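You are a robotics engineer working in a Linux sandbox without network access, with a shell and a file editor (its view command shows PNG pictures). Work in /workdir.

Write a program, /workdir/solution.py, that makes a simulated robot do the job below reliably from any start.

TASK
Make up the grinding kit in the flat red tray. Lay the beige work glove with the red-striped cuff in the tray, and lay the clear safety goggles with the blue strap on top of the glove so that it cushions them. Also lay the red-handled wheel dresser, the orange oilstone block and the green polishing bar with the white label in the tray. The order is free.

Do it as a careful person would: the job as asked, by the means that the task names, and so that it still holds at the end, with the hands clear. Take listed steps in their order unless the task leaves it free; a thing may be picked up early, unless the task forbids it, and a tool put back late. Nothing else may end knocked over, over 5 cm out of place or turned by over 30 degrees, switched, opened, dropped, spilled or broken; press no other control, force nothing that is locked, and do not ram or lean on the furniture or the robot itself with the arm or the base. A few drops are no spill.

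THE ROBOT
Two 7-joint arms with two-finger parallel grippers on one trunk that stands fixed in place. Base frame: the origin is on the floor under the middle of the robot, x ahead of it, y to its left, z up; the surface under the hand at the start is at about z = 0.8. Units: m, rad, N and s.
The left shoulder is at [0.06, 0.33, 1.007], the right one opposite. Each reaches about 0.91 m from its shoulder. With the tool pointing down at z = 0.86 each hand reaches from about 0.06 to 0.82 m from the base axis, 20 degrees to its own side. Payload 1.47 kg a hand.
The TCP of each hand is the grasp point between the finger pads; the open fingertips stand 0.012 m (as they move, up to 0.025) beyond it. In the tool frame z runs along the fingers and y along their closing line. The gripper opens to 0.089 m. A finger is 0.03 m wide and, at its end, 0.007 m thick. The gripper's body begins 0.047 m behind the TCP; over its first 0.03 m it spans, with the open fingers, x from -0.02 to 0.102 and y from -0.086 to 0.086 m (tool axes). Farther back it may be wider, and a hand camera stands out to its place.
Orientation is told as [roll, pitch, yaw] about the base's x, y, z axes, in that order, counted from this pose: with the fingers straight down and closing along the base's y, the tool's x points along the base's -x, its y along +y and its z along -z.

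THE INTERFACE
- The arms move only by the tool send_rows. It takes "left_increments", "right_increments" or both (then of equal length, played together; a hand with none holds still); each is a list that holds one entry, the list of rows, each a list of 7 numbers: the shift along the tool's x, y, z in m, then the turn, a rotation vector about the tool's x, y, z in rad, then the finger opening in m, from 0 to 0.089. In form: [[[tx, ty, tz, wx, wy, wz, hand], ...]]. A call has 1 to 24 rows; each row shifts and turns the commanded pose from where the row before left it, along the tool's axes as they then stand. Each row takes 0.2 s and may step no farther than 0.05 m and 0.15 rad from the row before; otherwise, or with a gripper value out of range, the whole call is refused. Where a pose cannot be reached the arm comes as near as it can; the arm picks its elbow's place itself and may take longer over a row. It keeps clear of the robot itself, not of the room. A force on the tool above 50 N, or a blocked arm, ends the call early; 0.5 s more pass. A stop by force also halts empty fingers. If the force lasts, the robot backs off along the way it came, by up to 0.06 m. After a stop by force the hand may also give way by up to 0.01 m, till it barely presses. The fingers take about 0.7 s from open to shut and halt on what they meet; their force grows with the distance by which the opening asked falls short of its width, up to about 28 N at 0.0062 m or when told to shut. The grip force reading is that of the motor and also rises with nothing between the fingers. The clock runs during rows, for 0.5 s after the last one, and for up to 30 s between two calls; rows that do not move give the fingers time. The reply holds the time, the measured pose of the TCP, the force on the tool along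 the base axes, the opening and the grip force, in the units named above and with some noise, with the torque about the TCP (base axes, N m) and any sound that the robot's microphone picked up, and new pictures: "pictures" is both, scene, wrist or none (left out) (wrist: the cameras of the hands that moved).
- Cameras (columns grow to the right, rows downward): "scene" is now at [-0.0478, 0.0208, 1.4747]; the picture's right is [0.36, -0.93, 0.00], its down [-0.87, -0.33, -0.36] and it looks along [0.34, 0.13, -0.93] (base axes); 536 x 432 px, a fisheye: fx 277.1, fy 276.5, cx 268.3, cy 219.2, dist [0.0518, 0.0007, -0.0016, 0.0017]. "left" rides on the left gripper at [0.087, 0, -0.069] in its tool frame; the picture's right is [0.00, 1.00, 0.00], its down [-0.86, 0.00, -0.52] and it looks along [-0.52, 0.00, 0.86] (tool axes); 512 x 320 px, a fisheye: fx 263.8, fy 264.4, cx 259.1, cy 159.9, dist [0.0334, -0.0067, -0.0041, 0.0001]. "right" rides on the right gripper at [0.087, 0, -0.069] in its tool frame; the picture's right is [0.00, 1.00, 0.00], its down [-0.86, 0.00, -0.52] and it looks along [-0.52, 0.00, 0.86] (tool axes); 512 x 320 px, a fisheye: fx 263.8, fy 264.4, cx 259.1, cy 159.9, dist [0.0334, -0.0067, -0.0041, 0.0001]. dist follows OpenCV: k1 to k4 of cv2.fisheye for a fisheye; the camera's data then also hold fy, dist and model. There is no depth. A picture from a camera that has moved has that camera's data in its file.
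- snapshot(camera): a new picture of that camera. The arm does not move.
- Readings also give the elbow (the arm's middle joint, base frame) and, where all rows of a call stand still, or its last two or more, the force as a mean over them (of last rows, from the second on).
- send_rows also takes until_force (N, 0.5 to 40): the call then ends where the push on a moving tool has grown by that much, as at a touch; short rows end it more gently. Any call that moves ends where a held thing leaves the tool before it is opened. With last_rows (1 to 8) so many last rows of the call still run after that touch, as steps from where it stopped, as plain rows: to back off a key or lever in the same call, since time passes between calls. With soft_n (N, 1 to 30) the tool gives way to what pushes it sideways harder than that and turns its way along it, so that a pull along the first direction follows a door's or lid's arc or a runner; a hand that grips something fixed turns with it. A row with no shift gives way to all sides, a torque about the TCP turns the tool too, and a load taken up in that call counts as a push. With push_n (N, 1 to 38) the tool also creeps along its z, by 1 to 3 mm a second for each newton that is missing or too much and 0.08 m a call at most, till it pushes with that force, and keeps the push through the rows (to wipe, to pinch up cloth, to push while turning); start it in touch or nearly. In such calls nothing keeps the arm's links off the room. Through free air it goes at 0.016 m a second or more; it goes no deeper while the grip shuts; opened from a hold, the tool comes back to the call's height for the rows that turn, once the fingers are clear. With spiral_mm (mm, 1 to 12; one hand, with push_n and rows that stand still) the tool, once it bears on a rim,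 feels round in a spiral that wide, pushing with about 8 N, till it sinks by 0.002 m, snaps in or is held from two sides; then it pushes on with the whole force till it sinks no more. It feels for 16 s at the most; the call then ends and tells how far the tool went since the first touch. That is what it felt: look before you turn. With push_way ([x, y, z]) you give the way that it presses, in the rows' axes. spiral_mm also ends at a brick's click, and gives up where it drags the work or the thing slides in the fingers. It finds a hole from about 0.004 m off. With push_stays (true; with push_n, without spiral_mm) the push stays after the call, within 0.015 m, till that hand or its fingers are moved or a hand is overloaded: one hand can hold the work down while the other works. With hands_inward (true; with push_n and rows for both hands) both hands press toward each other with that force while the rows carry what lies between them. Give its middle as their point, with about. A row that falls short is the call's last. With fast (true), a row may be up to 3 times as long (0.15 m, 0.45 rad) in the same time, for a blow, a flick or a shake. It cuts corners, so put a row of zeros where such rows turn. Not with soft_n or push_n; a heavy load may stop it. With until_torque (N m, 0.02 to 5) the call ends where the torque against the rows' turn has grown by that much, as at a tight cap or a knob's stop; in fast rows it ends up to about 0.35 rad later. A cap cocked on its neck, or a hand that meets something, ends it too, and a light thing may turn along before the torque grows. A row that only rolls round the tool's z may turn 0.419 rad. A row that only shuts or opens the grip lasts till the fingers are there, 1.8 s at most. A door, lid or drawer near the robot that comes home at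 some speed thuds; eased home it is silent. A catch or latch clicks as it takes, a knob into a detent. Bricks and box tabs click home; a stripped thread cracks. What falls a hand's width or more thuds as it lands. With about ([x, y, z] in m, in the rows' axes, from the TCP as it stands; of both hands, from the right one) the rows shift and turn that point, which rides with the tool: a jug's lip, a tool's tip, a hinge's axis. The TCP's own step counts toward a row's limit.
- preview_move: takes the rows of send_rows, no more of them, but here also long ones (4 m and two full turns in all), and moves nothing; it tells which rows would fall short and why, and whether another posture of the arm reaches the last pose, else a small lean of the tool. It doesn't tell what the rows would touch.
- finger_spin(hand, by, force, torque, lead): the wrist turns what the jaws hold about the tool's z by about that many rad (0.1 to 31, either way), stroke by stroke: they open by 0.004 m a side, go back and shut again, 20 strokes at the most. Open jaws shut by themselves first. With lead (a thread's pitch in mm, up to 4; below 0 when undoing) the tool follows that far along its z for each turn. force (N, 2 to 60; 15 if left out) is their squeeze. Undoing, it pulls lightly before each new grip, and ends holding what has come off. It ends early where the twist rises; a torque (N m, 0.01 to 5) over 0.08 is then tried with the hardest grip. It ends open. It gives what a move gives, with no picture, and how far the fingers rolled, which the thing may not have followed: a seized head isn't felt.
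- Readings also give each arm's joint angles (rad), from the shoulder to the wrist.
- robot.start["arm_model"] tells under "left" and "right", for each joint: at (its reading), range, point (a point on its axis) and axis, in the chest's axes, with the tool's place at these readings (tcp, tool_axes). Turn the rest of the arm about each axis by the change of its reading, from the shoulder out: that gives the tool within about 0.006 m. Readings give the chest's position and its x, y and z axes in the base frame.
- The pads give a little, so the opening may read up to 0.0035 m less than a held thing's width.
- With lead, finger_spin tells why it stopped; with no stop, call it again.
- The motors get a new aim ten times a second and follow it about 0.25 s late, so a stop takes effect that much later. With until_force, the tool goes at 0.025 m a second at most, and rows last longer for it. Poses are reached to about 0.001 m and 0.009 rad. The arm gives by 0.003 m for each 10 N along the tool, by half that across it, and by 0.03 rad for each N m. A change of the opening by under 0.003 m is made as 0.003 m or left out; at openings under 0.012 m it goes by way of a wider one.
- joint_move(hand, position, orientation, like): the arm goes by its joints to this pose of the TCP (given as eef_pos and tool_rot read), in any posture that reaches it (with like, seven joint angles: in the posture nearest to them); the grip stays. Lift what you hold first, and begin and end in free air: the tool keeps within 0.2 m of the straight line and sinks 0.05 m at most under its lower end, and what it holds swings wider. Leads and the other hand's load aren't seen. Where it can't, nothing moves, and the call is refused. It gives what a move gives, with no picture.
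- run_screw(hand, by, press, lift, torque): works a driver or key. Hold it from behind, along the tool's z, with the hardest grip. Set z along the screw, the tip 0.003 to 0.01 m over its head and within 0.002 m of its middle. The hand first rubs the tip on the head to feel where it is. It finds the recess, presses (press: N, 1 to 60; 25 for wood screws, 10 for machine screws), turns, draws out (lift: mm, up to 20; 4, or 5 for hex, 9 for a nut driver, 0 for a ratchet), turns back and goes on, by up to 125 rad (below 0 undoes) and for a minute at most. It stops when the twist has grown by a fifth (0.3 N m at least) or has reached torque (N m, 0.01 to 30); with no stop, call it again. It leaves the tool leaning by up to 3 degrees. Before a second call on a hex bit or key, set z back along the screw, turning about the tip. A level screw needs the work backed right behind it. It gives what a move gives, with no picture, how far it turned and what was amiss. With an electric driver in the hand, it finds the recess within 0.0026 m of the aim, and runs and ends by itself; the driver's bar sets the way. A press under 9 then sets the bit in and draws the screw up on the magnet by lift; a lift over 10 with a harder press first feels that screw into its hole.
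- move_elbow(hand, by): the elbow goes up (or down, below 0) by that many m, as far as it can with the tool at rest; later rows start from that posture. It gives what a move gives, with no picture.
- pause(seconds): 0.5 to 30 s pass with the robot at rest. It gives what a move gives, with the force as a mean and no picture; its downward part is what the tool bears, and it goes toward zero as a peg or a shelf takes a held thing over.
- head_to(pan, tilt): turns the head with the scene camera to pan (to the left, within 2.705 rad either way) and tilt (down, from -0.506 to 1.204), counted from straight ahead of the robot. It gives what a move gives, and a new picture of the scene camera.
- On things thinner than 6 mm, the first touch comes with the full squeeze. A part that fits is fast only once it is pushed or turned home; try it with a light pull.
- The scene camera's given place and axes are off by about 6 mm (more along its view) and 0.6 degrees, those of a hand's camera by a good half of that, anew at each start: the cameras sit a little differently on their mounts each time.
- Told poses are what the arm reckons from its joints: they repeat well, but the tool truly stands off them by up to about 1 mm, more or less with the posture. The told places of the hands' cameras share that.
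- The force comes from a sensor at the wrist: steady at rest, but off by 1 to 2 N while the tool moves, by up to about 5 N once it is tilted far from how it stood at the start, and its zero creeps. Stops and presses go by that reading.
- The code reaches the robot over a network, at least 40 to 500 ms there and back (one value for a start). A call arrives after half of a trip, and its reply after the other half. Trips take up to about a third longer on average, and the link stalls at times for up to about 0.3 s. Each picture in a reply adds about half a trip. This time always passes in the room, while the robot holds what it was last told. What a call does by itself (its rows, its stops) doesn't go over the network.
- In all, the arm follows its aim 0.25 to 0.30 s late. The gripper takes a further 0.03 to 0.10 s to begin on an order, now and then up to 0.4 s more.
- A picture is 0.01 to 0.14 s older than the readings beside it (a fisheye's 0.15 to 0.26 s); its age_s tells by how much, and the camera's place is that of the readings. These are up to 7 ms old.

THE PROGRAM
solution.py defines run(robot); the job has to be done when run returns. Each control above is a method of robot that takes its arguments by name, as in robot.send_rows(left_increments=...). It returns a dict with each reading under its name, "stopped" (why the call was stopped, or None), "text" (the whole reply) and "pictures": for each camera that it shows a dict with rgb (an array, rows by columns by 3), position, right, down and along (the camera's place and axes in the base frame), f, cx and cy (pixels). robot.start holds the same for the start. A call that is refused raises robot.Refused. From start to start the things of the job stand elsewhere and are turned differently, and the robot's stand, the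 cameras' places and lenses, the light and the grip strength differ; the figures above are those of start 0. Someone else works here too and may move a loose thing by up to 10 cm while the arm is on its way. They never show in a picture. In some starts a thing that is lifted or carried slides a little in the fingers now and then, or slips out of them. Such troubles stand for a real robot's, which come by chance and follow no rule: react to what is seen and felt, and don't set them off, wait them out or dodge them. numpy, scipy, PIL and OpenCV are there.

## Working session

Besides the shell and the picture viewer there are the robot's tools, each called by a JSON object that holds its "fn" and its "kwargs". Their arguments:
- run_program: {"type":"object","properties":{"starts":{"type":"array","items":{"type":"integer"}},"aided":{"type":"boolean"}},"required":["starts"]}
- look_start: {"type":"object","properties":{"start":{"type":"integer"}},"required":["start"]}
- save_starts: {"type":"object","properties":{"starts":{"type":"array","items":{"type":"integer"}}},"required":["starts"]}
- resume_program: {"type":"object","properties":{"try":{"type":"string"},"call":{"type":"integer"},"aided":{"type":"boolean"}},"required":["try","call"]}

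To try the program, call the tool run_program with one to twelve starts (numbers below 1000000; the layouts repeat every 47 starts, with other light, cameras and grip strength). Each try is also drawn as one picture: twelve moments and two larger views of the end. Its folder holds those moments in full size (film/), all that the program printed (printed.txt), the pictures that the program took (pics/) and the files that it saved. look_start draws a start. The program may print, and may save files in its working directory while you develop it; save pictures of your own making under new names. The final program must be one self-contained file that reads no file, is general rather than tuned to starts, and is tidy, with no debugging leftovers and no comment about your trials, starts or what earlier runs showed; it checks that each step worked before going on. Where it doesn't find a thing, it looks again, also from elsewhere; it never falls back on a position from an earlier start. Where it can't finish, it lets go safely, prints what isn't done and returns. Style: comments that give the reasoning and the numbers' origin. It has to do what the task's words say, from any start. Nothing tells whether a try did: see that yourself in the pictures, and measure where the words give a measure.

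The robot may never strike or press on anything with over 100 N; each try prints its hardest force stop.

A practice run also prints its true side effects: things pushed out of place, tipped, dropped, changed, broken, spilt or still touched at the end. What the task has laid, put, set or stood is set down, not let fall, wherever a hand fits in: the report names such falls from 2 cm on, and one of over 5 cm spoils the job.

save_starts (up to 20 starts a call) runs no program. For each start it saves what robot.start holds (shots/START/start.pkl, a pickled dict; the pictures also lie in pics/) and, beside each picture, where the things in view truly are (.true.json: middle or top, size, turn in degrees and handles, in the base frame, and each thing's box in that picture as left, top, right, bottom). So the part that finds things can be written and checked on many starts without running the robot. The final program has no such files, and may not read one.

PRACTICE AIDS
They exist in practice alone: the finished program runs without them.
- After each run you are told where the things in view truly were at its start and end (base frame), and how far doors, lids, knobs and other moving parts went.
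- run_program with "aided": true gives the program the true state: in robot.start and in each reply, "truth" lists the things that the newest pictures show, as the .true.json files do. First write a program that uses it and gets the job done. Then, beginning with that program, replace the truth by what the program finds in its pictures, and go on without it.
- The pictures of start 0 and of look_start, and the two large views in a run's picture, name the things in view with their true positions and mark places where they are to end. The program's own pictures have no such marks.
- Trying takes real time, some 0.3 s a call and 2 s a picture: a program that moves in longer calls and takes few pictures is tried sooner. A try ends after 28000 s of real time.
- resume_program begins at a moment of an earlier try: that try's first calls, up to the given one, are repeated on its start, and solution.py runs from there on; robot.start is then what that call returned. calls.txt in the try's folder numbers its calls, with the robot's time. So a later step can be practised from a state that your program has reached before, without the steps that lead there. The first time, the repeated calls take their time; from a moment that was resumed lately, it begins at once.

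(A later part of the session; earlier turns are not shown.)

```bash
cd /workdir; cat dev/src/d_job.py; cat dev/src/shim.py dev/src/shim_truth.py dev/build.sh
```

```text
# --------------------------------------------------------------------- the job

# Parked out to the sides, the arms hide nothing of the bench from the head camera.
PARKING = {'left': np.array([0.17, 0.62, 1.12]), 'right': np.array([0.17, -0.62, 1.12])}
ELBOW_UP = [-1.2, -0.5, 0.0, 2.2, 0.0, 1.4, 0.0]    # joint angles near that pose, for both arms
TOUCH = 3.0         # N; a moving tool's force reading is off by up to 2 N
VIEW_DISTANCE = {'tray': 0.42, 'glove': 0.34, 'goggles': 0.28}      # 0.24 for the tools
DRAPE_FORCE = 4
ATTEMPTS = 5        # for each thing


class Job:
    def __init__(self, robot):
        self.robot = robot
        self.readings = dict(robot.start)
        self.opening = dict.fromkeys(HANDS, WIDEST)     # as last asked for
        self.parked = set()
        self.places = {}        # where each thing was last seen
        self.laid = set()       # what has been set down gently and not dropped since

    # ---- moving

    def call(self, control, **arguments):
        reply = getattr(self.robot, control)(**arguments)
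        self.readings.update(reply)
        return reply

    def pose(self, hand):
        turn = Rotation.from_euler('xyz', self.readings[hand + '_tool_rot']).as_matrix()
        return np.array(self.readings[hand + '_eef_pos']), turn @ ZERO_TURN

    def width(self, hand):
        return self.readings[hand + '_width']

    def play(self, hand, poses, **options):
        """One call through (position, axes, opening) steps; gives why it stopped, or None."""
        rows = [[*(a[1].T @ (b[0] - a[0])), *Rotation.from_matrix(a[1].T @ b[1]).as_rotvec(),
                 min(b[2], WIDEST)] for a, b in zip(poses, poses[1:])]
        self.opening[hand] = rows[-1][6]
        self.parked.discard(hand)
        rows = np.array(rows).tolist()
        return self.call('send_rows', **{hand + '_increments': [rows]}, **options)['stopped']

    def follow(self, hand, poses, step=0.045, opening=None, **options):
        """Move through the poses, by at most `step` a row; gives why it stopped, or None."""
        opening = self.opening[hand] if opening is None else opening
        steps = []
        for a, b in zip([self.pose(hand), *poses], poses):
            angle = Rotation.from_matrix(a[1].T @ b[1]).magnitude()
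            count = int(max(np.linalg.norm(b[0] - a[0]) / step, angle / 0.135)) + 1
            steps += zip(*between(a, b, np.arange(1, count + 1) / count), [opening] * count)
        for first in range(0, len(steps), 24):
            # Later calls go on from the commanded pose, which the step before names.
            before = steps[first - 1] if first else self.pose(hand)
            stopped = self.play(hand, [before, *steps[first:first + 24]], **options)
            if stopped:
                return stopped
        return None

    def reach(self, hand, poses, **options):
        """Follow an empty hand's way to its end.

        Coming off a thing that the fingers only touched stops a call as if it had been lost.
        """
        for _ in range(3):
            stopped = self.follow(hand, poses, **options)
            if not stopped or 'left the tool' not in stopped:
                break
            here = self.pose(hand)[0]
            poses = poses[int(np.argmin([np.linalg.norm(p[0] - here) for p in poses])):]
        if stopped or np.linalg.norm(self.pose(hand)[0] - poses[-1][0]) > 0.012:
            raise Setback(f'the {hand} hand did not get where it was sent ({stopped})')

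    def press_along(self, hand, goal, force, rows):
        """Move level to a pose's place and heading, pressing downwards all the way."""
        start = self.pose(hand)
        shares = np.r_[np.zeros(5), np.linspace(0, 1, rows + 1)]    # the push builds up first
        way = between(start, (goal[0] * [1, 1, 0] + start[0] * UP, goal[1]), shares)
        self.play(hand, [(*pose, self.opening[hand]) for pose in zip(*way)],
                  push_n=force, push_way=(-UP @ start[1]).tolist())

    def set_fingers(self, hand, opening):
        here = self.pose(hand)
        self.play(hand, [here, (*here, opening)])

    def travel(self, hand, goal, opening=WIDEST):
        """Bring an empty hand to a pose, past all the things."""
        widest = max(opening, self.opening[hand])
        way, _ = route(hand, self.pose(hand), goal, widest, blocks(self.places))
        self.reach(hand, way, opening=opening)

    def lower(self, hand, goal, beyond=0.0):
        """Go to a pose and on downwards till a touch; gives how far above the pose it ended."""
        for _ in range(3):
            stopped = self.follow(hand, [raised(goal, -beyond)], step=0.005, until_force=TOUCH)
            if not stopped or 'left the tool' not in stopped:
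                break
        return self.pose(hand)[0][2] - goal[0][2]

    def rise(self, hand, by):
        """Draw an empty hand up out of the things, and back a little where it is stretched."""
        position, axes = self.pose(hand)
        back = unit((SHOULDER[hand] - position) * [1, 1, 0])
        excess = max(0.0, posture(hand, (position + by * UP, axes))[1] - 0.64)
        self.reach(hand, [(position + by * UP + excess * back, axes)], step=0.02)

    def park(self, hand):
        """Take an arm aside, and give it a posture with room in every joint."""
        if hand in self.parked:
            return
        goal = PARKING[hand], tool_axes(heading(PARKING[hand] - SHOULDER[hand]))
        turn = Rotation.from_matrix(goal[1] @ ZERO_TURN).as_euler('xyz')
        for near in (self.pose(hand)[0][2] < 1.0, True):    # from low down a joint move may sink into things
            if near:
                self.travel(hand, goal)
            with contextlib.suppress(self.robot.Refused):
                self.call('joint_move', hand=hand, position=goal[0].tolist(),
                          orientation=turn.tolist(), like=ELBOW_UP)
                break
        self.parked.add(hand)

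    # ---- looking

    def look(self, camera):
        """Take a picture and bring the places up to date; gives the names of what it showed."""
        self.call('pause', seconds=0.5)     # a picture is up to 0.26 s old: let the arm settle
        picture = self.call('snapshot', camera=camera)['pictures'][camera]
        return update_places(self.places, picture, self.readings.get(camera + '_width'))

    def survey(self):
        for hand in HANDS:
            self.park(hand)
        picture = self.call('head_to', pan=0.2, tilt=0.85)['pictures']['scene']
        return update_places(self.places, picture, None)

    def view(self, hand, target, distance, axes=None):
        """Look at a point with a hand's camera, the other arm being out of the way."""
        self.park(HANDS[hand == 'left'])
        axes = self.pose(hand)[1] if axes is None else axes
        upright = tool_axes(heading(axes[:, 0]))
        self.travel(hand, lookout(hand, np.asarray(target), upright, distance, blocks(self.places)))
        return self.look(hand)

    def inspect(self, hand, name, axes=None):
        """Measure a thing from close by; where it is not, look for it."""
        for _ in range(3):
            if name not in self.places and not self.search(name):
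                break
            place = self.places[name]
            target = [place.x, place.y, place.z + SIZE[name][2] / 2]
            seen = self.view(hand, target, VIEW_DISTANCE.get(name, 0.24), axes)
            if name not in seen:
                self.places.pop(name, None)
            elif np.hypot(self.places[name].x - place.x, self.places[name].y - place.y) < 0.04:
                return
        raise Setback(f'the {name} is not to be seen')

    def search(self, name):
        """Look for a thing with the head camera, then over the bench with each hand's."""
        self.survey()
        for x, y in ((0.6, 0.0), (0.7, 0.45), (0.4, 0.4), (0.7, -0.35), (0.4, -0.3)):
            if name not in self.places:
                self.view(HANDS[y < 0], [x, y, BENCH], 0.45)
        return name in self.places

    # ---- one thing

    def in_place(self, name):
        """Whether a thing, as last seen, lies where the task wants it."""
        under = 'glove' if name == 'goggles' else 'tray'
        if not (name in self.laid and name in self.places and under in self.places):
            return False
        place = self.places[name]
        if name == 'goggles':       # the frame and the strap's back both stand on the glove
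            feet = to_own(self.places['glove'], to_base(place, [(0, -0.045, 0), (0, 0.04, 0)]))
            return self.in_place('glove') and (abs(feet[:, :2]) < [0.115, 0.062]).all()
        points = to_base(place, outline(name))
        inside = (abs(to_own(self.places['tray'], points)[:, :2]) < TRAY_ROOM + 0.003).all()
        others = blocks(self.places, ['tray', 'goggles', name] if name in TOOLS else SIZE)
        return inside and clearance(points, others) > -0.008

    def waiting(self, name):
        """What else is still to be laid."""
        return [other for other in ORDER if other != name and not self.in_place(other)]

    def plan(self, name, hands):
        for needed in (name, 'glove' if name == 'goggles' else 'tray'):
            if needed not in self.places and not self.search(needed):
                raise Setback(f'the {needed} is not to be seen')
        if name == 'glove':
            return plan_glove(hands, self.places)
        if name == 'goggles':
            return plan_goggles(hands, self.places)
        return plan_tool(name, hands, self.places, self.waiting(name))

    def approach(self, name):
        """Plan, and bring the open hand over the thing; a last look shows it is still there."""
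        plan = self.plan(name, HANDS)
        hand = plan.hand if plan else HANDS[self.places[name].y < 0]
        self.inspect(hand, name, plan and pose_at(self.places[name], plan.pick)[1])
        for _ in range(3):
            plan = self.plan(name, [hand])
            if plan is None:
                raise Setback(f'there is no way to grip the {name} and set it down')
            before = self.places[name]
            self.travel(hand, raised(pose_at(before, plan.pick), hover_height(name)), plan.opening)
            self.look(hand)
            if name in self.places and apart(self.places[name], before) < 0.012:
                return plan
            self.inspect(hand, name)
        raise Setback(f'the {name} does not stay where it was seen')

    def holds(self, hand, name):
        """Whether the fingers stand about as far apart as the thing is thick."""
        return -0.012 < self.width(hand) - HOLD[name].width < 0.022

    def descend(self, name, plan, beyond=0.0):
        """Sink the open fingers to their first pose at a thing; gives how far above it they ended."""
        hand, pose = plan.hand, pose_at(self.places[name], plan.pick)
        above = pose[0] * [1, 1, 0] + self.pose(hand)[0] * UP, pose[1]
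        if np.linalg.norm(above[0] - self.pose(hand)[0]) > 0.004:
            self.reach(hand, [above])
        short = self.lower(hand, pose, beyond)
        if short > 0.007:
            raise Setback(f'the fingers met something above the {name}')
        return short

    def grip(self, name, hand):
        self.laid.discard(name)
        self.set_fingers(hand, 0.0)
        if not self.holds(hand, name):
            raise Setback(f'the fingers did not close on the {name}')

    def haul(self, name, hand, poses, **options):
        """Move a held thing; gives why the move stopped, or None."""
        stopped = self.follow(hand, poses, **options)
        if not self.holds(hand, name):
            self.places.pop(name, None)
            raise Setback(f'the {name} slipped out of the fingers')
        return stopped

    def carry(self, name, hand, goal, load):
        """Carry a held thing to a pose.  load: its points, measured from the TCP.

        A thing may slide down in the fingers, which shows in their opening, and it
        would then drag along whatever it meets.  So the way is gone in short
        stretches, by touch near other things, and higher after any sign of a slide.
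        """
        obstacles, first = blocks(self.places, [name]), self.pose(hand)

        def load_at(pose):
            return load @ rot(UP, heading(pose[1][:, 0]) - heading(first[1][:, 0])).T

        for higher in (0.0, 0.02, 0.04):
            start, width = raised(self.pose(hand), min(higher, 0.02)), self.width(hand)
            way, _ = route(hand, start, raised(goal, higher), width, obstacles, load_at(start))
            near = [clearance(pose[0] + load_at(pose) - CARRY * UP, obstacles) < 0.03 for pose in way]
            for i in range(0, len(way), 3):
                options = {'until_force': TOUCH} if any(near[i:i + 3]) else {}
                stopped = self.haul(name, hand, way[i:i + 3], step=0.032, **options)
                if stopped or (higher < 0.04 and abs(self.width(hand) - width) > 0.0012):
                    break
            else:
                return
        raise Setback(f'the way with the {name} is barred')

    def move_thing(self, name, plan):
        """Take a tool or the goggles to the planned spot and set it down by touch."""
        hand, place = plan.hand, self.places[name]
        self.descend(name, plan)
        self.grip(name, hand)
        load = to_base(place, outline(name)) - self.pose(hand)[0]
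        del self.places[name]
        self.haul(name, hand, [raised(self.pose(hand), CARRY)], step=0.012)
        target = place_on(self.places['glove' if name == 'goggles' else 'tray'], plan.spot)
        goal = pose_at(target, plan.hold)
        self.carry(name, hand, raised(goal, BENCH + CARRY - target.z), load)
        self.lower(hand, goal, beyond=0.004)
        held = self.holds(hand, name)
        self.set_fingers(hand, min(WIDEST, max(self.width(hand), HOLD[name].width) + 2 * EASE))
        self.places[name] = target
        self.rise(hand, hover_height(name))
        if not held:
            raise Setback(f'the {name} slipped out as it was set down')

    def pinch_glove(self, plan):
        """Come down astride the glove's edge, push up to it, and pinch the glove into a ridge."""
        hand, glove = plan.hand, self.places['glove']
        clear = self.descend('glove', plan, beyond=0.008) + 0.003
        self.laid.discard('glove')
        self.reach(hand, [raised(pose_at(glove, pose), clear) for pose in (plan.pick, plan.steps[0])],
                   step=0.004)
        # 8 N keeps the glove under the inner fingertip; four still rows let that push build up.
        steps = plan.steps
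        for _ in range(3):
            if len(steps) > 2:
                self.play(hand, [steps[0]] * 4 + steps, push_n=8)
                steps = [step for step in steps if step[2] < self.width(hand) + 0.002]
        self.grip('glove', hand)

    def move_glove(self, plan):
        """Lift the glove by a pinch and drape it over the planned spot."""
        hand, glove = plan.hand, self.places['glove']
        self.pinch_glove(plan)
        # It hangs narrower than it lay, and may swing its cuff by 10 degrees.
        hanging = outline('glove') * [1, 0.9, 0] - 0.005 * EY - GLOVE_SAG * UP
        load = to_base(glove, hanging) - self.pose(hand)[0]
        del self.places['glove']
        self.haul('glove', hand, [raised(self.pose(hand), GLOVE_SAG + CARRY)], step=0.012)
        target = place_on(self.places['tray'], plan.spot)
        above, landed, down = (pose_at(place_on(target, GLOVE_AIM), pose) for pose in draping(plan.hold))
        self.carry('glove', hand, above, load)
        self.haul('glove', hand, [landed], step=0.01, until_force=TOUCH)
        self.press_along(hand, down, DRAPE_FORCE, 19)
        self.lower(hand, down)
        held = self.holds(hand, 'glove')
        self.set_fingers(hand, 0.07)
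        self.places['glove'] = target
        self.rise(hand, 0.08)
        if not held:
            raise Setback('the glove slipped out as it was laid down')

    def slide_glove(self, plan):
        """Press two fingertips on the glove and slide it over the tray's floor."""
        hand, target = plan.hand, place_on(self.places['tray'], plan.spot)
        start, end = pose_at(self.places['glove'], plan.pick), pose_at(target, plan.pick)
        self.park(HANDS[hand == 'left'])
        self.travel(hand, raised(start, 0.04), plan.opening)
        self.lower(hand, start, beyond=0.005)
        # 6 N is four times the glove's weight, which is enough for the pads to take it along.
        self.press_along(hand, end, 6, int(np.clip(apart(self.places['glove'], target) / 0.006, 4, 19)))
        self.places['glove'] = target
        self.rise(hand, 0.04)

    def arrange_glove(self):
        """Slide the glove aside till it lies wholly inside and leaves room for the rest."""
        for _ in range(3):
            if 'glove' not in self.places:
                return
            plan = plan_arranging(self.places, self.waiting('glove'))
            if plan is None:
                return
            self.slide_glove(plan)
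            self.inspect(plan.hand, 'tray')

    def put(self, name):
        """One attempt at one thing, ending with a look at how it lies."""
        plan = self.approach(name)
        if name == 'glove':
            self.move_glove(plan)
        else:
            self.move_thing(name, plan)
        self.laid.add(name)
        self.inspect(plan.hand, 'tray')
        if name == 'glove':
            self.arrange_glove()

    def let_go(self):
        """After a setback: set down whatever a hand still holds, and get the hands clear."""
        for hand in set(HANDS) - self.parked:
            position, axes = self.pose(hand)
            if self.opening[hand] == 0 and self.width(hand) > 0.008:
                self.lower(hand, (position * [1, 1, 0] + (BENCH + 0.027) * UP, axes))
            if self.opening[hand] == 0:
                self.set_fingers(hand, min(WIDEST, self.width(hand) + 2 * EASE))
            for _ in range(3):
                if self.pose(hand)[0][2] < BENCH + 0.1:
                    position, axes = self.pose(hand)
                    self.follow(hand, [(position * [1, 1, 0] + (BENCH + 0.11) * UP, axes)], step=0.02)

    def work(self):
        """Do what is not done yet, till all is done or the attempts are used up."""
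        self.survey()
        self.inspect('left', 'tray')
        attempts = dict.fromkeys(ORDER, ATTEMPTS)
        while True:
            due = [name for name in ORDER if attempts[name] and not self.in_place(name)
                   and (name != 'goggles' or self.in_place('glove'))]
            if not due:
                return
            attempts[due[0]] -= 1
            try:
                self.put(due[0])
            except (Setback, self.robot.Refused) as setback:
                print(f'{due[0]}: {setback}')
                self.let_go()


def run(robot):
    job = Job(robot)
    job.work()
    for hand in HANDS:
        job.park(hand)
    missing = [name for name in ORDER if not job.in_place(name)]
    print('Not done: ' + ', '.join(missing) if missing else 'The kit is made up.')


# ---- DEV logging
import pickle, sys, time
np.set_printoptions(precision=3, suppress=True, linewidth=200)
_NM={'red tray':'tray','work gloves':'glove','safety goggles':'goggles','polishing bar':'bar','oilstone':'stone','wheel dresser':'dresser','spindle oil aerosol can':'can'}
_truth={}; _n=[0]
def _stack():
    f=sys._getframe(2); out=[]
    while f and f.f_code.co_name!='work' and len(out)<9:
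        if f.f_code.co_name not in ('play','follow','call','_call','_w'): out.append(f.f_code.co_name)
        f=f.f_back
    return '<'.join(out[:3])
_call0=Job.call
def _call(self,control,**a):
    r=_call0(self,control,**a); _n[0]+=1
    h=a.get('hand') or ('left' if 'left_increments' in a else 'right' if 'right_increments' in a else None)
    if h:
        n=len(a.get(h+'_increments',[[]])[0]); o={k:v for k,v in a.items() if k in('until_force','push_n')}
        print('%3d %6.1f %s %-28s n%-2d %s p %s r %s F %s w %.4f q %s %s'%(_n[0],r['clock'],h[0],_stack(),n,''.join(k[0]+str(v) for k,v in o.items()),r[h+'_eef_pos'],np.round(r[h+'_tool_rot'],2).tolist(),r[h+'_force'],r[h+'_width'],np.round(r[h+'_joint angles'],1).tolist(),('STOP '+r['stopped'][:110]) if r['stopped'] else ''))
        if h and 'glove' in _stack():
            for t in r.get('truth') or []:
                if t['name']=='work gloves': print('      GLOVE',t['centre'],t['yaw'],t['tilt'],t['foot_top_z'])
        for line in r['text'].split('\n'):
            if any(w in line.lower() for w in ('sound','thud','short','heard')): print('      TEXT',line[:200])
    if r.get('pictures'):
        _truth.clear()
        for t in r.get('truth') or []:
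            if t['name'] in _NM: _truth[_NM[t['name']]]=t
            elif t['name']=='tray': _truth.setdefault('tray',dict(centre=t['top'],yaw=t['yaw'],foot_top_z=[0.8,0.825],tilt=0))
            else: print('      OTHER',t)
        for c,p in r['pictures'].items():
            if not globals().get('MOCK'): pickle.dump(dict(picture=p,camera=c,width=self.readings.get(c+'_width'),truth=dict(_truth),places={k:tuple(v) for k,v in self.places.items()},where=_stack(),readings={k:v for k,v in self.readings.items() if k not in('pictures','truth','text')}),open('view_%03d_%s.pkl'%(_n[0],c),'wb'))
            print('%3d %6.1f PICTURE %s %s'%(_n[0],self.readings['clock'],c,_stack()),' '.join('%s(%.3f %.3f %d z%.3f-%.3f t%d)'%(k,*t['centre'][:2],t['yaw'],*t['foot_top_z'],t['tilt']) for k,t in _truth.items()))
    return r
Job.call=_call
_plan0=Job.plan
def _plan(self,name,hands):
    t=time.time(); p=_plan0(self,name,hands)
    ang=lambda R:np.round([np.arcsin(np.clip(R[2,0]/np.hypot(R[2,0],R[2,2]),-1,1)),np.arcsin(R[2,1]),heading(R[:,1])+np.pi/2],2)
    if p is None: print('    PLAN',name,'NONE')
    else:
        tg=place_on(self.places['glove' if name=='goggles' else 'tray'],p.spot)
        print('    PLAN %s %s cost %.1f open %.3f pick %s hold %s at %s spot %s target %.3f %.3f %d (%.1fs)'%(name,p.hand,p.cost,p.opening,ang(p.pick[1]),ang(p.hold[1]),p.hold[0],np.array(p.spot)[:3],tg.x,tg.y,np.degrees(tg.yaw),time.time()-t))
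    return p
Job.plan=_plan
_arr0=plan_arranging
def plan_arranging(places,waiting):
    t=time.time(); p=_arr0(places,waiting); g=places['glove']; tr=places['tray']
    print('    ARRANGE from',to_own(tr,[g.x,g.y,0])[:2],'%.0f'%np.degrees(wrap(g.yaw-tr.yaw)),p and (p.hand,round(p.cost,1),np.array(p.spot)[:3]),'(%.1fs)'%(time.time()-t))
    return p
_route0=route
def route(*a,**k):
    w,c=_route0(*a,**k)
    if c>12: print('    ROUTE cost %.1f'%c,a[1][0],'->',a[2][0])
    return w,c

_init0=Job.__init__
def _init(self,robot):
    _init0(self,robot)
    for t in robot.start.get('truth') or []:
        if globals().get('USE_TRUTH') and _NM.get(t['name'])=='can': self.places['can']=Place(*t['centre'][:2],0,BENCH)
Job.__init__=_init
import io, contextlib
_run0=run
def run(robot):
    # the full log goes to a file; only setbacks are printed
    buf=io.StringIO()
    try:
        with contextlib.redirect_stdout(buf): _run0(robot)
    finally:
        open('log.txt','w').write(buf.getvalue())
        for line in buf.getvalue().split('\n'):
            if line and not line[0] in ' 0123456789': print(line[:330])


# ---- DEV: truth in place of perception
USE_TRUTH = True
def update_places(places, picture, opening):
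    seen = set()
    for name, t in _truth.items():
        if t['centre'][2] < 0.7: continue
        z = round(t['foot_top_z'][0], 3)
        z = BENCH if z < 0.801 else z
        places[name] = Place(t['centre'][0], t['centre'][1], np.radians(t['yaw']), z)
        seen.add(name)
    return seen
cd /workdir/dev/src
case $1 in
 truth) cat a_base.py c_plan.py d_job.py shim.py shim_truth.py $2 > ../../solution.py;;
 log) cat a_base.py b_see.py c_plan.py d_job.py shim.py $2 > ../../solution.py;;
 final) cat a_base.py b_see.py c_plan.py d_job.py > ../../solution.py;;
esac
python3 -m py_compile ../../solution.py && wc -l ../../solution.py
```

```bash
cd /workdir; cat dev/cam.py dev/pv.py dev/gview.py dev/ed.py dev/x13.py; ls runs; ls runs/023_start6 | head -50; ls shots/0 shots/0/*; cat shots/0/pics/*scene*.true.json | head -80
```

```text
import numpy as np, cv2, json, pickle
def project(c,P):
    d=np.asarray(P,float)-np.asarray(c['position'])
    x=d@np.asarray(c['right']);y=d@np.asarray(c['down']);z=d@np.asarray(c['along'])
    r=np.hypot(x,y)+1e-12;t=np.arctan2(r,z);k=c['dist'];t2=t*t
    td=t*(1+t2*(k[0]+t2*(k[1]+t2*(k[2]+t2*k[3]))))
    u=c['f']*td*x/r+c['cx'];v=c['fy']*td*y/r+c['cy']
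    u=np.where(t<1.4,u,-1e4)
    return np.stack([u,v],-1)
def load(path):
    c=json.load(open(path[:-4]+'.json')); c['rgb']=cv2.imread(path)[:,:,::-1].copy(); return c
def ortho(c,centre,yaw,z,half=(0.16,0.12),res=0.0004):
    u=np.arange(-half[0],half[0],res);v=np.arange(half[1],-half[1],-res)
    U,V=np.meshgrid(u,v)
    P=np.stack([centre[0]+U*np.cos(yaw)-V*np.sin(yaw),centre[1]+U*np.sin(yaw)+V*np.cos(yaw),np.full_like(U,z)],-1)
    uv=project(c,P).astype(np.float32)
    return cv2.remap(c['rgb'],uv[...,0],uv[...,1],cv2.INTER_CUBIC)
def grid(im,half=(0.16,0.12),res=0.0004,step=0.02):
    im=im.copy()
    for x in np.arange(-round(half[0]/step),round(half[0]/step)+1)*step:
        X=int(round((x+half[0])/res)); cv2.line(im,(X,0),(X,im.shape[0]),(0,255,255) if abs(x)>1e-6 else (255,255,0),1); cv2.putText(im,'%d'%round(x*1000),(X+2,12),0,0.35,(255,255,0))
    for y in np.arange(-round(half[1]/step),round(half[1]/step)+1)*step:
        Y=int(round((half[1]-y)/res)); cv2.line(im,(0,Y),(im.shape[1],Y),(0,255,255) if abs(y)>1e-6 else (255,255,0),1); cv2.putText(im,'%d'%round(y*1000),(2,Y-2),0,0.35,(255,255,0))
    return im
def save(p,im): cv2.imwrite(p,im[:,:,::-1])
import sys,pickle,glob,cv2,numpy as np
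def views(pat): return [f for f in sorted(glob.glob('/workdir/runs/'+pat))]
def sheet(ims,cols,out='/workdir/dev/v/a.png'):
    h=max(i.shape[0] for i in ims);w=max(i.shape[1] for i in ims)
    M=np.zeros(((len(ims)+cols-1)//cols*h,cols*w,3),np.uint8)
    for k,i in enumerate(ims): M[k//cols*h:k//cols*h+i.shape[0],k%cols*w:k%cols*w+i.shape[1]]=i
    cv2.imwrite(out,M[:,:,::-1])
if __name__=='__main__':
    ims=[]
    for p in sys.argv[2:]:
        for f in views(p+'*.pkl'):
            d=pickle.load(open(f,'rb')); im=np.array(d['picture']['rgb']); cv2.putText(im,f[14:],(2,12),0,0.4,(255,255,0)); ims.append(im)
    sheet(ims,int(sys.argv[1]))
import sys,pickle,glob; sys.path.insert(0,'dev')
from cam import *
ims=[]
for a in sys.argv[1:]:
    n,f=a.split(':'); f=glob.glob('runs/'+f+'*.pkl')[0]
    d=pickle.load(open(f,'rb')); t=d['truth'][n]
    k=1.5 if n=='tray' else 1
    im=ortho(d['picture'],t['centre'],np.radians(t['yaw']),t['foot_top_z'][1]-0.004*(n=='glove'),half=(0.16*k,0.12*k),res=0.0006*k)[:400,:533]
    im=grid(im,half=(0.16*k,0.12*k),res=0.0006*k,step=0.02*k); cv2.putText(im,f[5:],(5,390),0,0.45,(255,255,255)); ims.append(im)
while len(ims)%2: ims.append(ims[0]*0)
save('dev/v/a.png',np.vstack([np.hstack(ims[i:i+2]) for i in range(0,len(ims),2)]))
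class Ed:
    def __init__(s,n): s.p=f'/workdir/dev/src/{n}.py'; s.s=open(s.p).read()
    def rep(s,a,b):
        assert s.s.count(a)==1,(a,s.s.count(a)); s.s=s.s.replace(a,b); return s
    def cut(s,a,b,new):
        i=s.s.index(a); j=s.s.index(b,i); s.s=s.s[:i]+new+s.s[j:]; return s
    def __enter__(s): return s
    def __exit__(s,t,*a):
        if t is None: open(s.p,'w').write(s.s)

def gt(job):
    t=[t for t in job.readings['truth'] if t['name']=='work gloves'][0]
    return Place(*t['centre'][:2],np.radians(t['yaw']),BENCH),t
def pinch2(side,u,edge,slant,towards,pitch,dz=0.0225,wend=0.05):
    Z=rot(UP,-side*slant); steps=[]
    for w in np.arange(WIDEST,wend,-0.004):
        lean=Z@rot(EX,-side*np.arcsin(dz/w)); axes=lean@tool_axes(towards,pitch); out=side*lean[:,1]
        if not steps: inner=np.array([u,side*edge,0.0255-dz+0.015*abs(np.sin(pitch))])-w*out
        steps.append((inner+w/2*out-overhang(w)*axes[:,2],axes,w))
    return steps,side*Z[:,1]
def _run(robot):
    job=Job(robot); job.survey(); h='left'
    rng=np.random.default_rng(int(abs(np.sum(robot.start['pictures']['scene']['rgb'].astype(int))))+SEED)
    job.inspect(h,'glove'); g0=job.places['glove']
    def slide_back():
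        g,t=gt(job); job.places['glove']=g
        if apart(g,g0)>0.025 or t['foot_top_z'][1]>0.832:
            tr=job.places['tray']; spot=Place(*to_own(tr,[g0.x,g0.y,0])[:2],g0.yaw-tr.yaw,0)
            c,hand,press=plan_slide(job.places,g0)
            if hand: job.slide_glove(Plan(c,hand,PRESS_OPENING,press,press,spot))
            if hand=='right': job.park('right')
    for trial in range(NT):
        slide_back()
        g,t=gt(job); job.places['glove']=g
        if t['foot_top_z'][1]>0.832 or t['tilt']>10: print('> NOT FLAT',t['foot_top_z']); break
        ob=blocks(job.places,['glove'])
        for _ in range(30):
            side,u,edge,slant,tw,pi,push=draw(rng)
            steps,n=pinch2(side,u,edge,slant,tw,pi); pick=steps[0][0]+0.024*n,steps[0][1]
            if max(effort(h,pose_at(g,p),WIDEST,ob) for p in (pick,steps[-1],raised(steps[-1],0.11)))<4: break
        else: print('> no option'); break
        tag='side %d u %.0f e %.0f sl %.2f tw %d pi %.2f push %d'%(side,u*1e3,edge*1e3,slant,tw,pi,push)
        plan=Plan(0,h,WIDEST,pick,steps[-1][:2],None,steps)
        job.travel(h,raised(pose_at(g,pick),0.04))
        try: short=job.descend('glove',plan,beyond=0.008)
        except Setback as s: print('  @ TOP',tag); job.rise(h,0.05); continue
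        job.reach(h,[raised(pose_at(g,p),short+0.003) for p in (pick,steps[0])],step=0.004)
        p1,_=gt(job); o1=to_own(g,to_base(p1,[u,side*edge,0]))
        job.play(h,[steps[0]]*4+steps,push_n=float(push)); w1=job.width(h); t1=gt(job)[1]
        job.set_fingers(h,0); w2=job.width(h); f2=job.readings[h+'_force'][2]
        start=job.pose(h); job.follow(h,[raised(start,0.03)],step=0.01)
        tent=gt(job)[1]['tilt']>30
        if tent: job.follow(h,[raised(start,0.115)],step=0.012)
        p3,t3=gt(job); w3=job.width(h); ok=t3['foot_top_z'][0]>0.81
        line='@ %s %s | sh %.1f pushed %.0f w %.0f t %d w %.0f F %.0f w %.0f low %.0f yaw %.0f'%('OK ' if ok else 'DRP' if tent else 'BAD',tag,short*1e3,(edge-side*o1[1])*1e3,w1*1e3,t1['tilt'],w2*1e3,f2,w3*1e3,(t3['foot_top_z'][0]-0.8)*1e3,np.degrees(wrap(p3.yaw-g.yaw)))
        if tent:
            aim=Place(GLOVE_AIM.x,side*GLOVE_AIM.y,side*GLOVE_AIM.yaw,0); slope=np.array([0,-side*0.08,0.06])
            above,landed,down=(pose_at(place_on(g0,aim),(plan.hold[0]+o,plan.hold[1])) for o in (slope+CARRY*UP,slope,0*slope))
            job.follow(h,[above],step=0.02); job.follow(h,[landed],step=0.01,until_force=TOUCH)
            job.press_along(h,down,10.0,19); d1=job.pose(h)[0][2]-down[0][2]
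            d2=job.lower(h,down)
            job.set_fingers(h,0.07); job.rise(h,0.07); p4,t4=gt(job)
            line+=' | dz %.0f %.0f -> %s %.0f top %.0f'%(d1*1e3,d2*1e3,np.round(to_own(g0,[p4.x,p4.y,0])[:2]*1000).astype(int).tolist(),np.degrees(wrap(p4.yaw-g0.yaw)),(t4['foot_top_z'][1]-0.8)*1e3)
        else: job.lower(h,start); job.set_fingers(h,0.07); job.rise(h,0.05)
        print('  '+line)
_run0=_run
SEED=0; NT=7
def draw(rng):
    tw=rng.choice([0,np.pi]); pi=0
    if rng.random()<0.55:
        u=rng.choice([0.05,0.065,0.08,0.09,0.10]); return -1,u,0.055 if u<0.095 else 0.05,rng.choice([0,0,0.2]),tw,pi,8
    return 1,rng.choice([0.105,0.113,0.12]),0.052,rng.choice([0.15,0.3]),tw,pi,8
002_start3
003_start9
004_start3
005_start7
006_start7
007_start16
008_start10
009_start3
010_start144
010_start3
010_start50
010_start97
011_start0
012_start0
013_start10
014_start10
015_start10
016_start10
017_start10
018_start0
019_start10
020_start10
021_start10
022_start10
023_start14
023_start3
023_start4
023_start6
024_start0
024_start1
024_start13
024_start16
024_start19
024_start2
024_start4
024_start5
024_start7
024_start8
025_start10
025_start12
025_start15
025_start17
025_start18
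025_start2
025_start56
025_start57
025_start59
025_start62
025_start7
025_start9
026_start10
026_start12
026_start15
026_start17
026_start2
026_start56
026_start57
026_start59
026_start62
026_start9
calls.txt
film
film.png
log.txt
pics
printed.txt
solution.py
view_003_scene.pkl
view_007_left.pkl
view_010_left.pkl
view_013_left.pkl
view_034_left.pkl
view_038_left.pkl
view_041_left.pkl
view_053_left.pkl
view_058_right.pkl
view_061_right.pkl
view_073_right.pkl
view_077_right.pkl
view_080_right.pkl
view_093_right.pkl
view_098_left.pkl
view_101_left.pkl
view_119_left.pkl
shots/0/start.pkl

shots/0:
pics
start.pkl

shots/0/pics:
000_left.json
000_left.png
000_left.true.json
000_right.json
000_right.png
000_right.true.json
000_scene.json
000_scene.png
000_scene.true.json
{"time_s": 0.0, "things": [{"name": "work gloves", "centre": [0.363, 0.539, 0.813], "size": [0.27, 0.161, 0.026], "yaw": -88.0, "tilt": 0, "foot_top_z": [0.8, 0.826], "box": [121, 100, 203, 157]}, {"name": "tray", "top": [0.49, 0.048, 0.802], "size": [0.408, 0.288], "yaw": 150.0}, {"name": "safety goggles", "centre": [0.667, 0.585, 0.837], "size": [0.164, 0.159, 0.076], "yaw": -85.0, "tilt": 1, "foot_top_z": [0.799, 0.876], "box": [172, 51, 222, 85]}, {"name": "wheel dresser", "centre": [0.37, -0.283, 0.812], "size": [0.15, 0.036, 0.023], "yaw": -146.0, "tilt": 0, "foot_top_z": [0.8, 0.823], "box": [409, 187, 438, 239]}, {"name": "oilstone", "centre": [0.736, -0.239, 0.81], "size": [0.12, 0.04, 0.02], "yaw": 0.0, "tilt": 0, "foot_top_z": [0.8, 0.82], "box": [410, 104, 430, 134]}, {"name": "polishing bar", "centre": [0.616, 0.376, 0.815], "size": [0.12, 0.035, 0.03], "yaw": -163.0, "tilt": 0, "foot_top_z": [0.8, 0.83], "box": [235, 72, 251, 100]}, {"name": "red tray", "centre": [0.49, 0.048, 0.812], "size": [0.42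, 0.3, 0.025], "yaw": 150.0, "tilt": 0, "foot_top_z": [0.8, 0.825], "box": [240, 85, 407, 218]}, {"name": "spindle oil aerosol can", "centre": [0.6, 0.83, 0.92], "size": [0.062, 0.062, 0.24], "yaw": 60.0, "tilt": 0, "foot_top_z": [0.8, 1.04], "box": [105, 14, 158, 83]}]}
```

```bash
cd /workdir; python3 dev/pv.py 3 024_start0/view_003 024_start1/view_003 024_start13/view_003 024_start16/view_003 024_start19/view_003 024_start2/view_003 024_start4/view_003 024_start5/view_003 024_start7/view_003 024_start8/view_003 025_start10/view_003 025_start12/view_003; ls runs/*/view_*.pkl | wc -l; ls runs/*/view_*scene.pkl | wc -l
```

```text
294
52
```

View /workdir/dev/v/a.png

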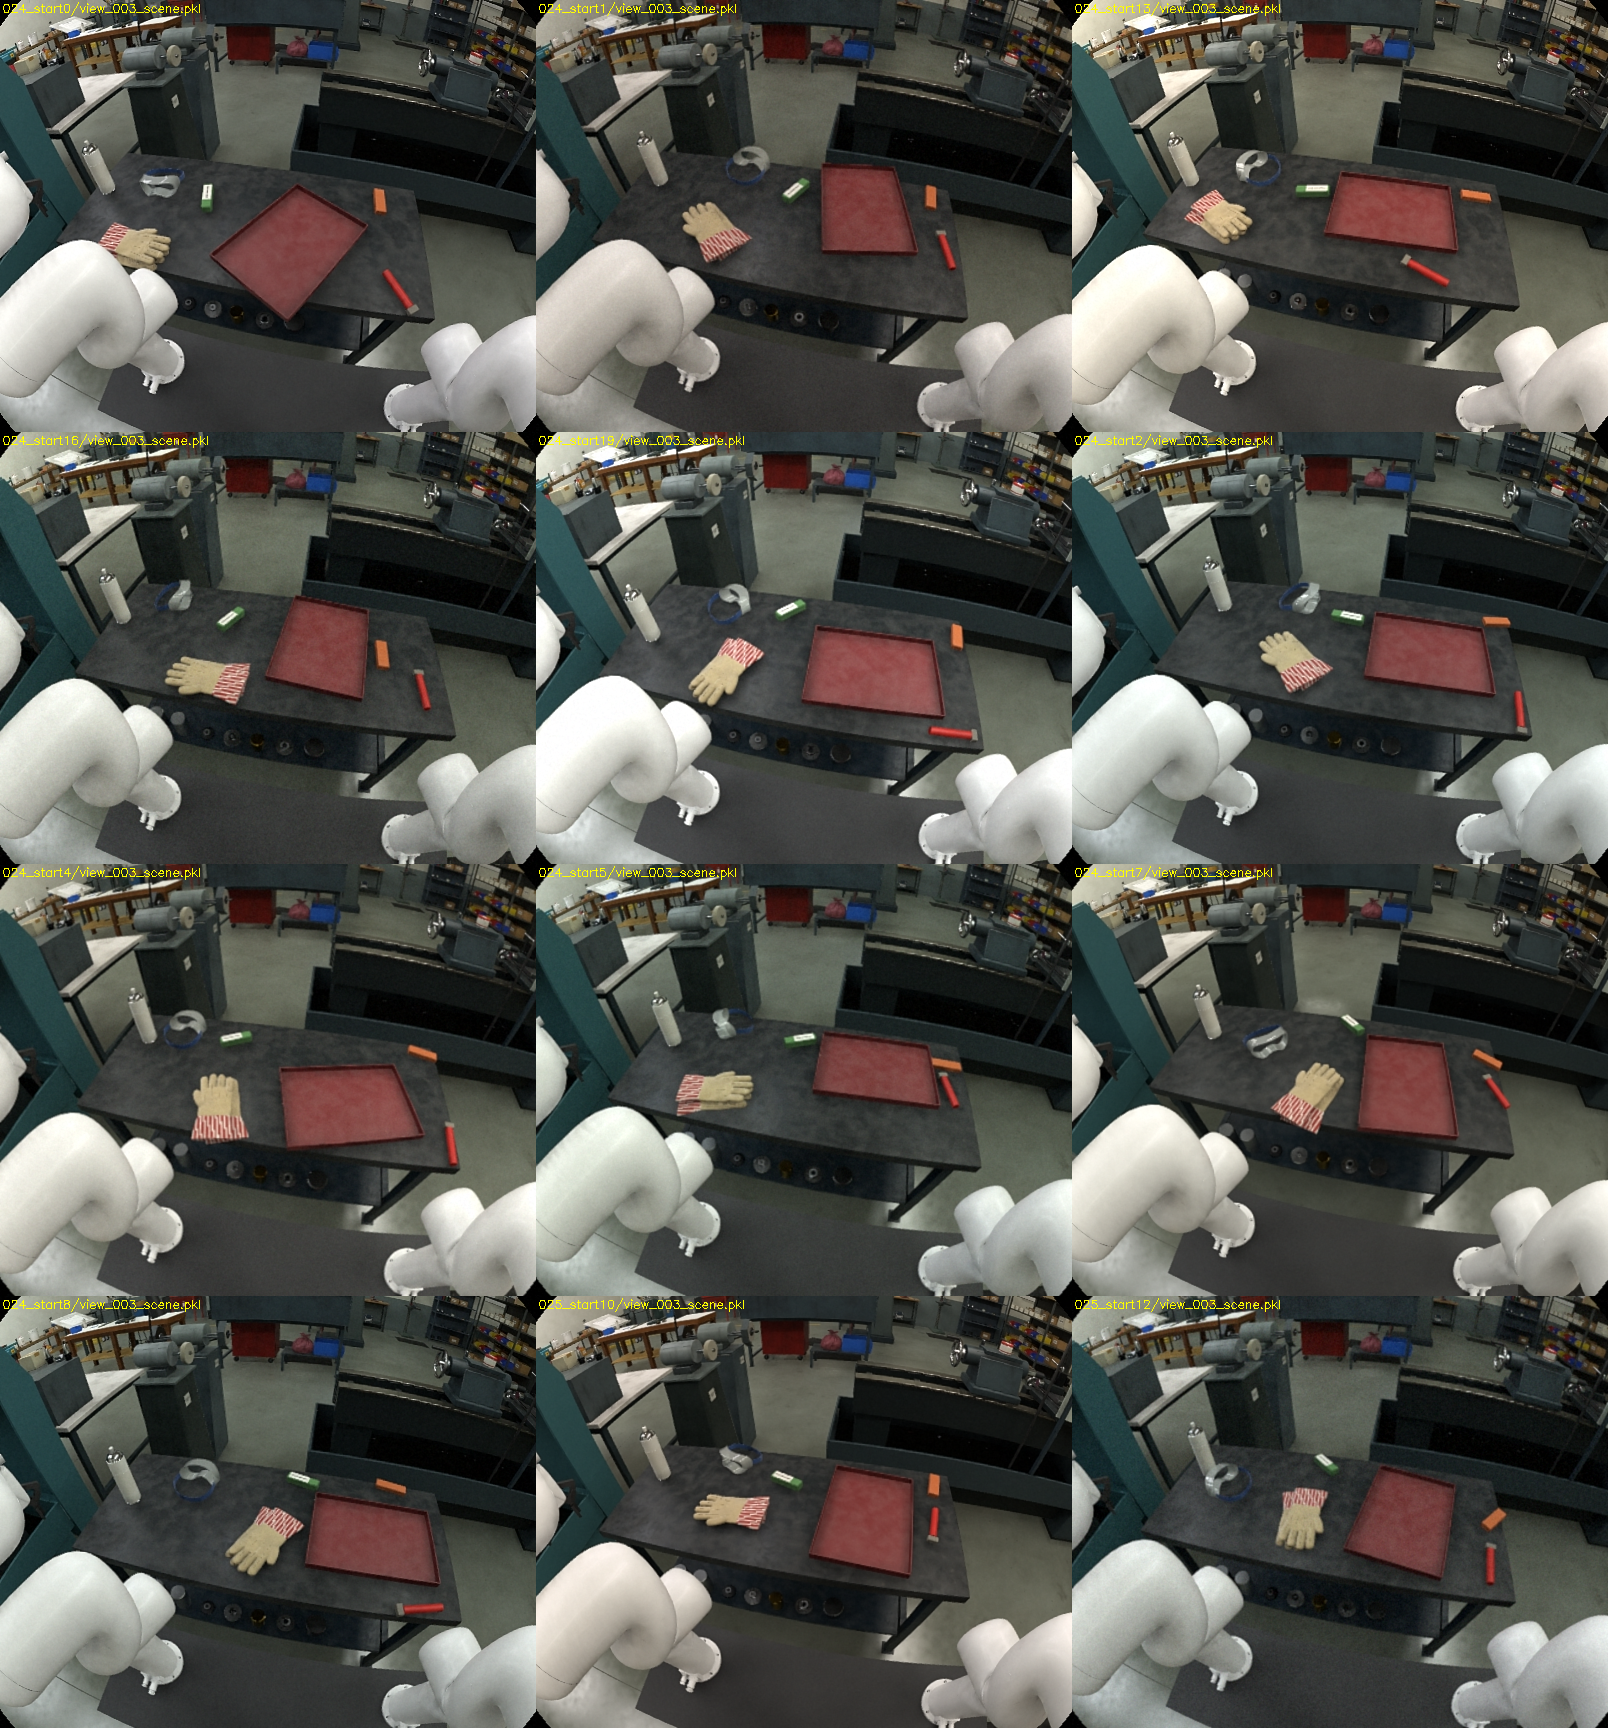

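```bash
cd /workdir; python3 dev/pv.py 3 023_start3/view_*left 023_start3/view_*right; ls runs/023_start3/view*
```

```text
runs/023_start3/view_003_scene.pkl
runs/023_start3/view_007_left.pkl
runs/023_start3/view_010_left.pkl
runs/023_start3/view_013_left.pkl
runs/023_start3/view_027_scene.pkl
runs/023_start3/view_032_left.pkl
runs/023_start3/view_035_left.pkl
runs/023_start3/view_049_left.pkl
runs/023_start3/view_053_left.pkl
runs/023_start3/view_056_left.pkl
runs/023_start3/view_072_left.pkl
runs/023_start3/view_077_right.pkl
runs/023_start3/view_080_right.pkl
runs/023_start3/view_098_right.pkl
runs/023_start3/view_101_right.pkl
runs/023_start3/view_104_right.pkl
runs/023_start3/view_107_right.pkl
runs/023_start3/view_110_right.pkl
runs/023_start3/view_124_right.pkl
runs/023_start3/view_128_left.pkl
runs/023_start3/view_131_left.pkl
runs/023_start3/view_147_left.pkl
```

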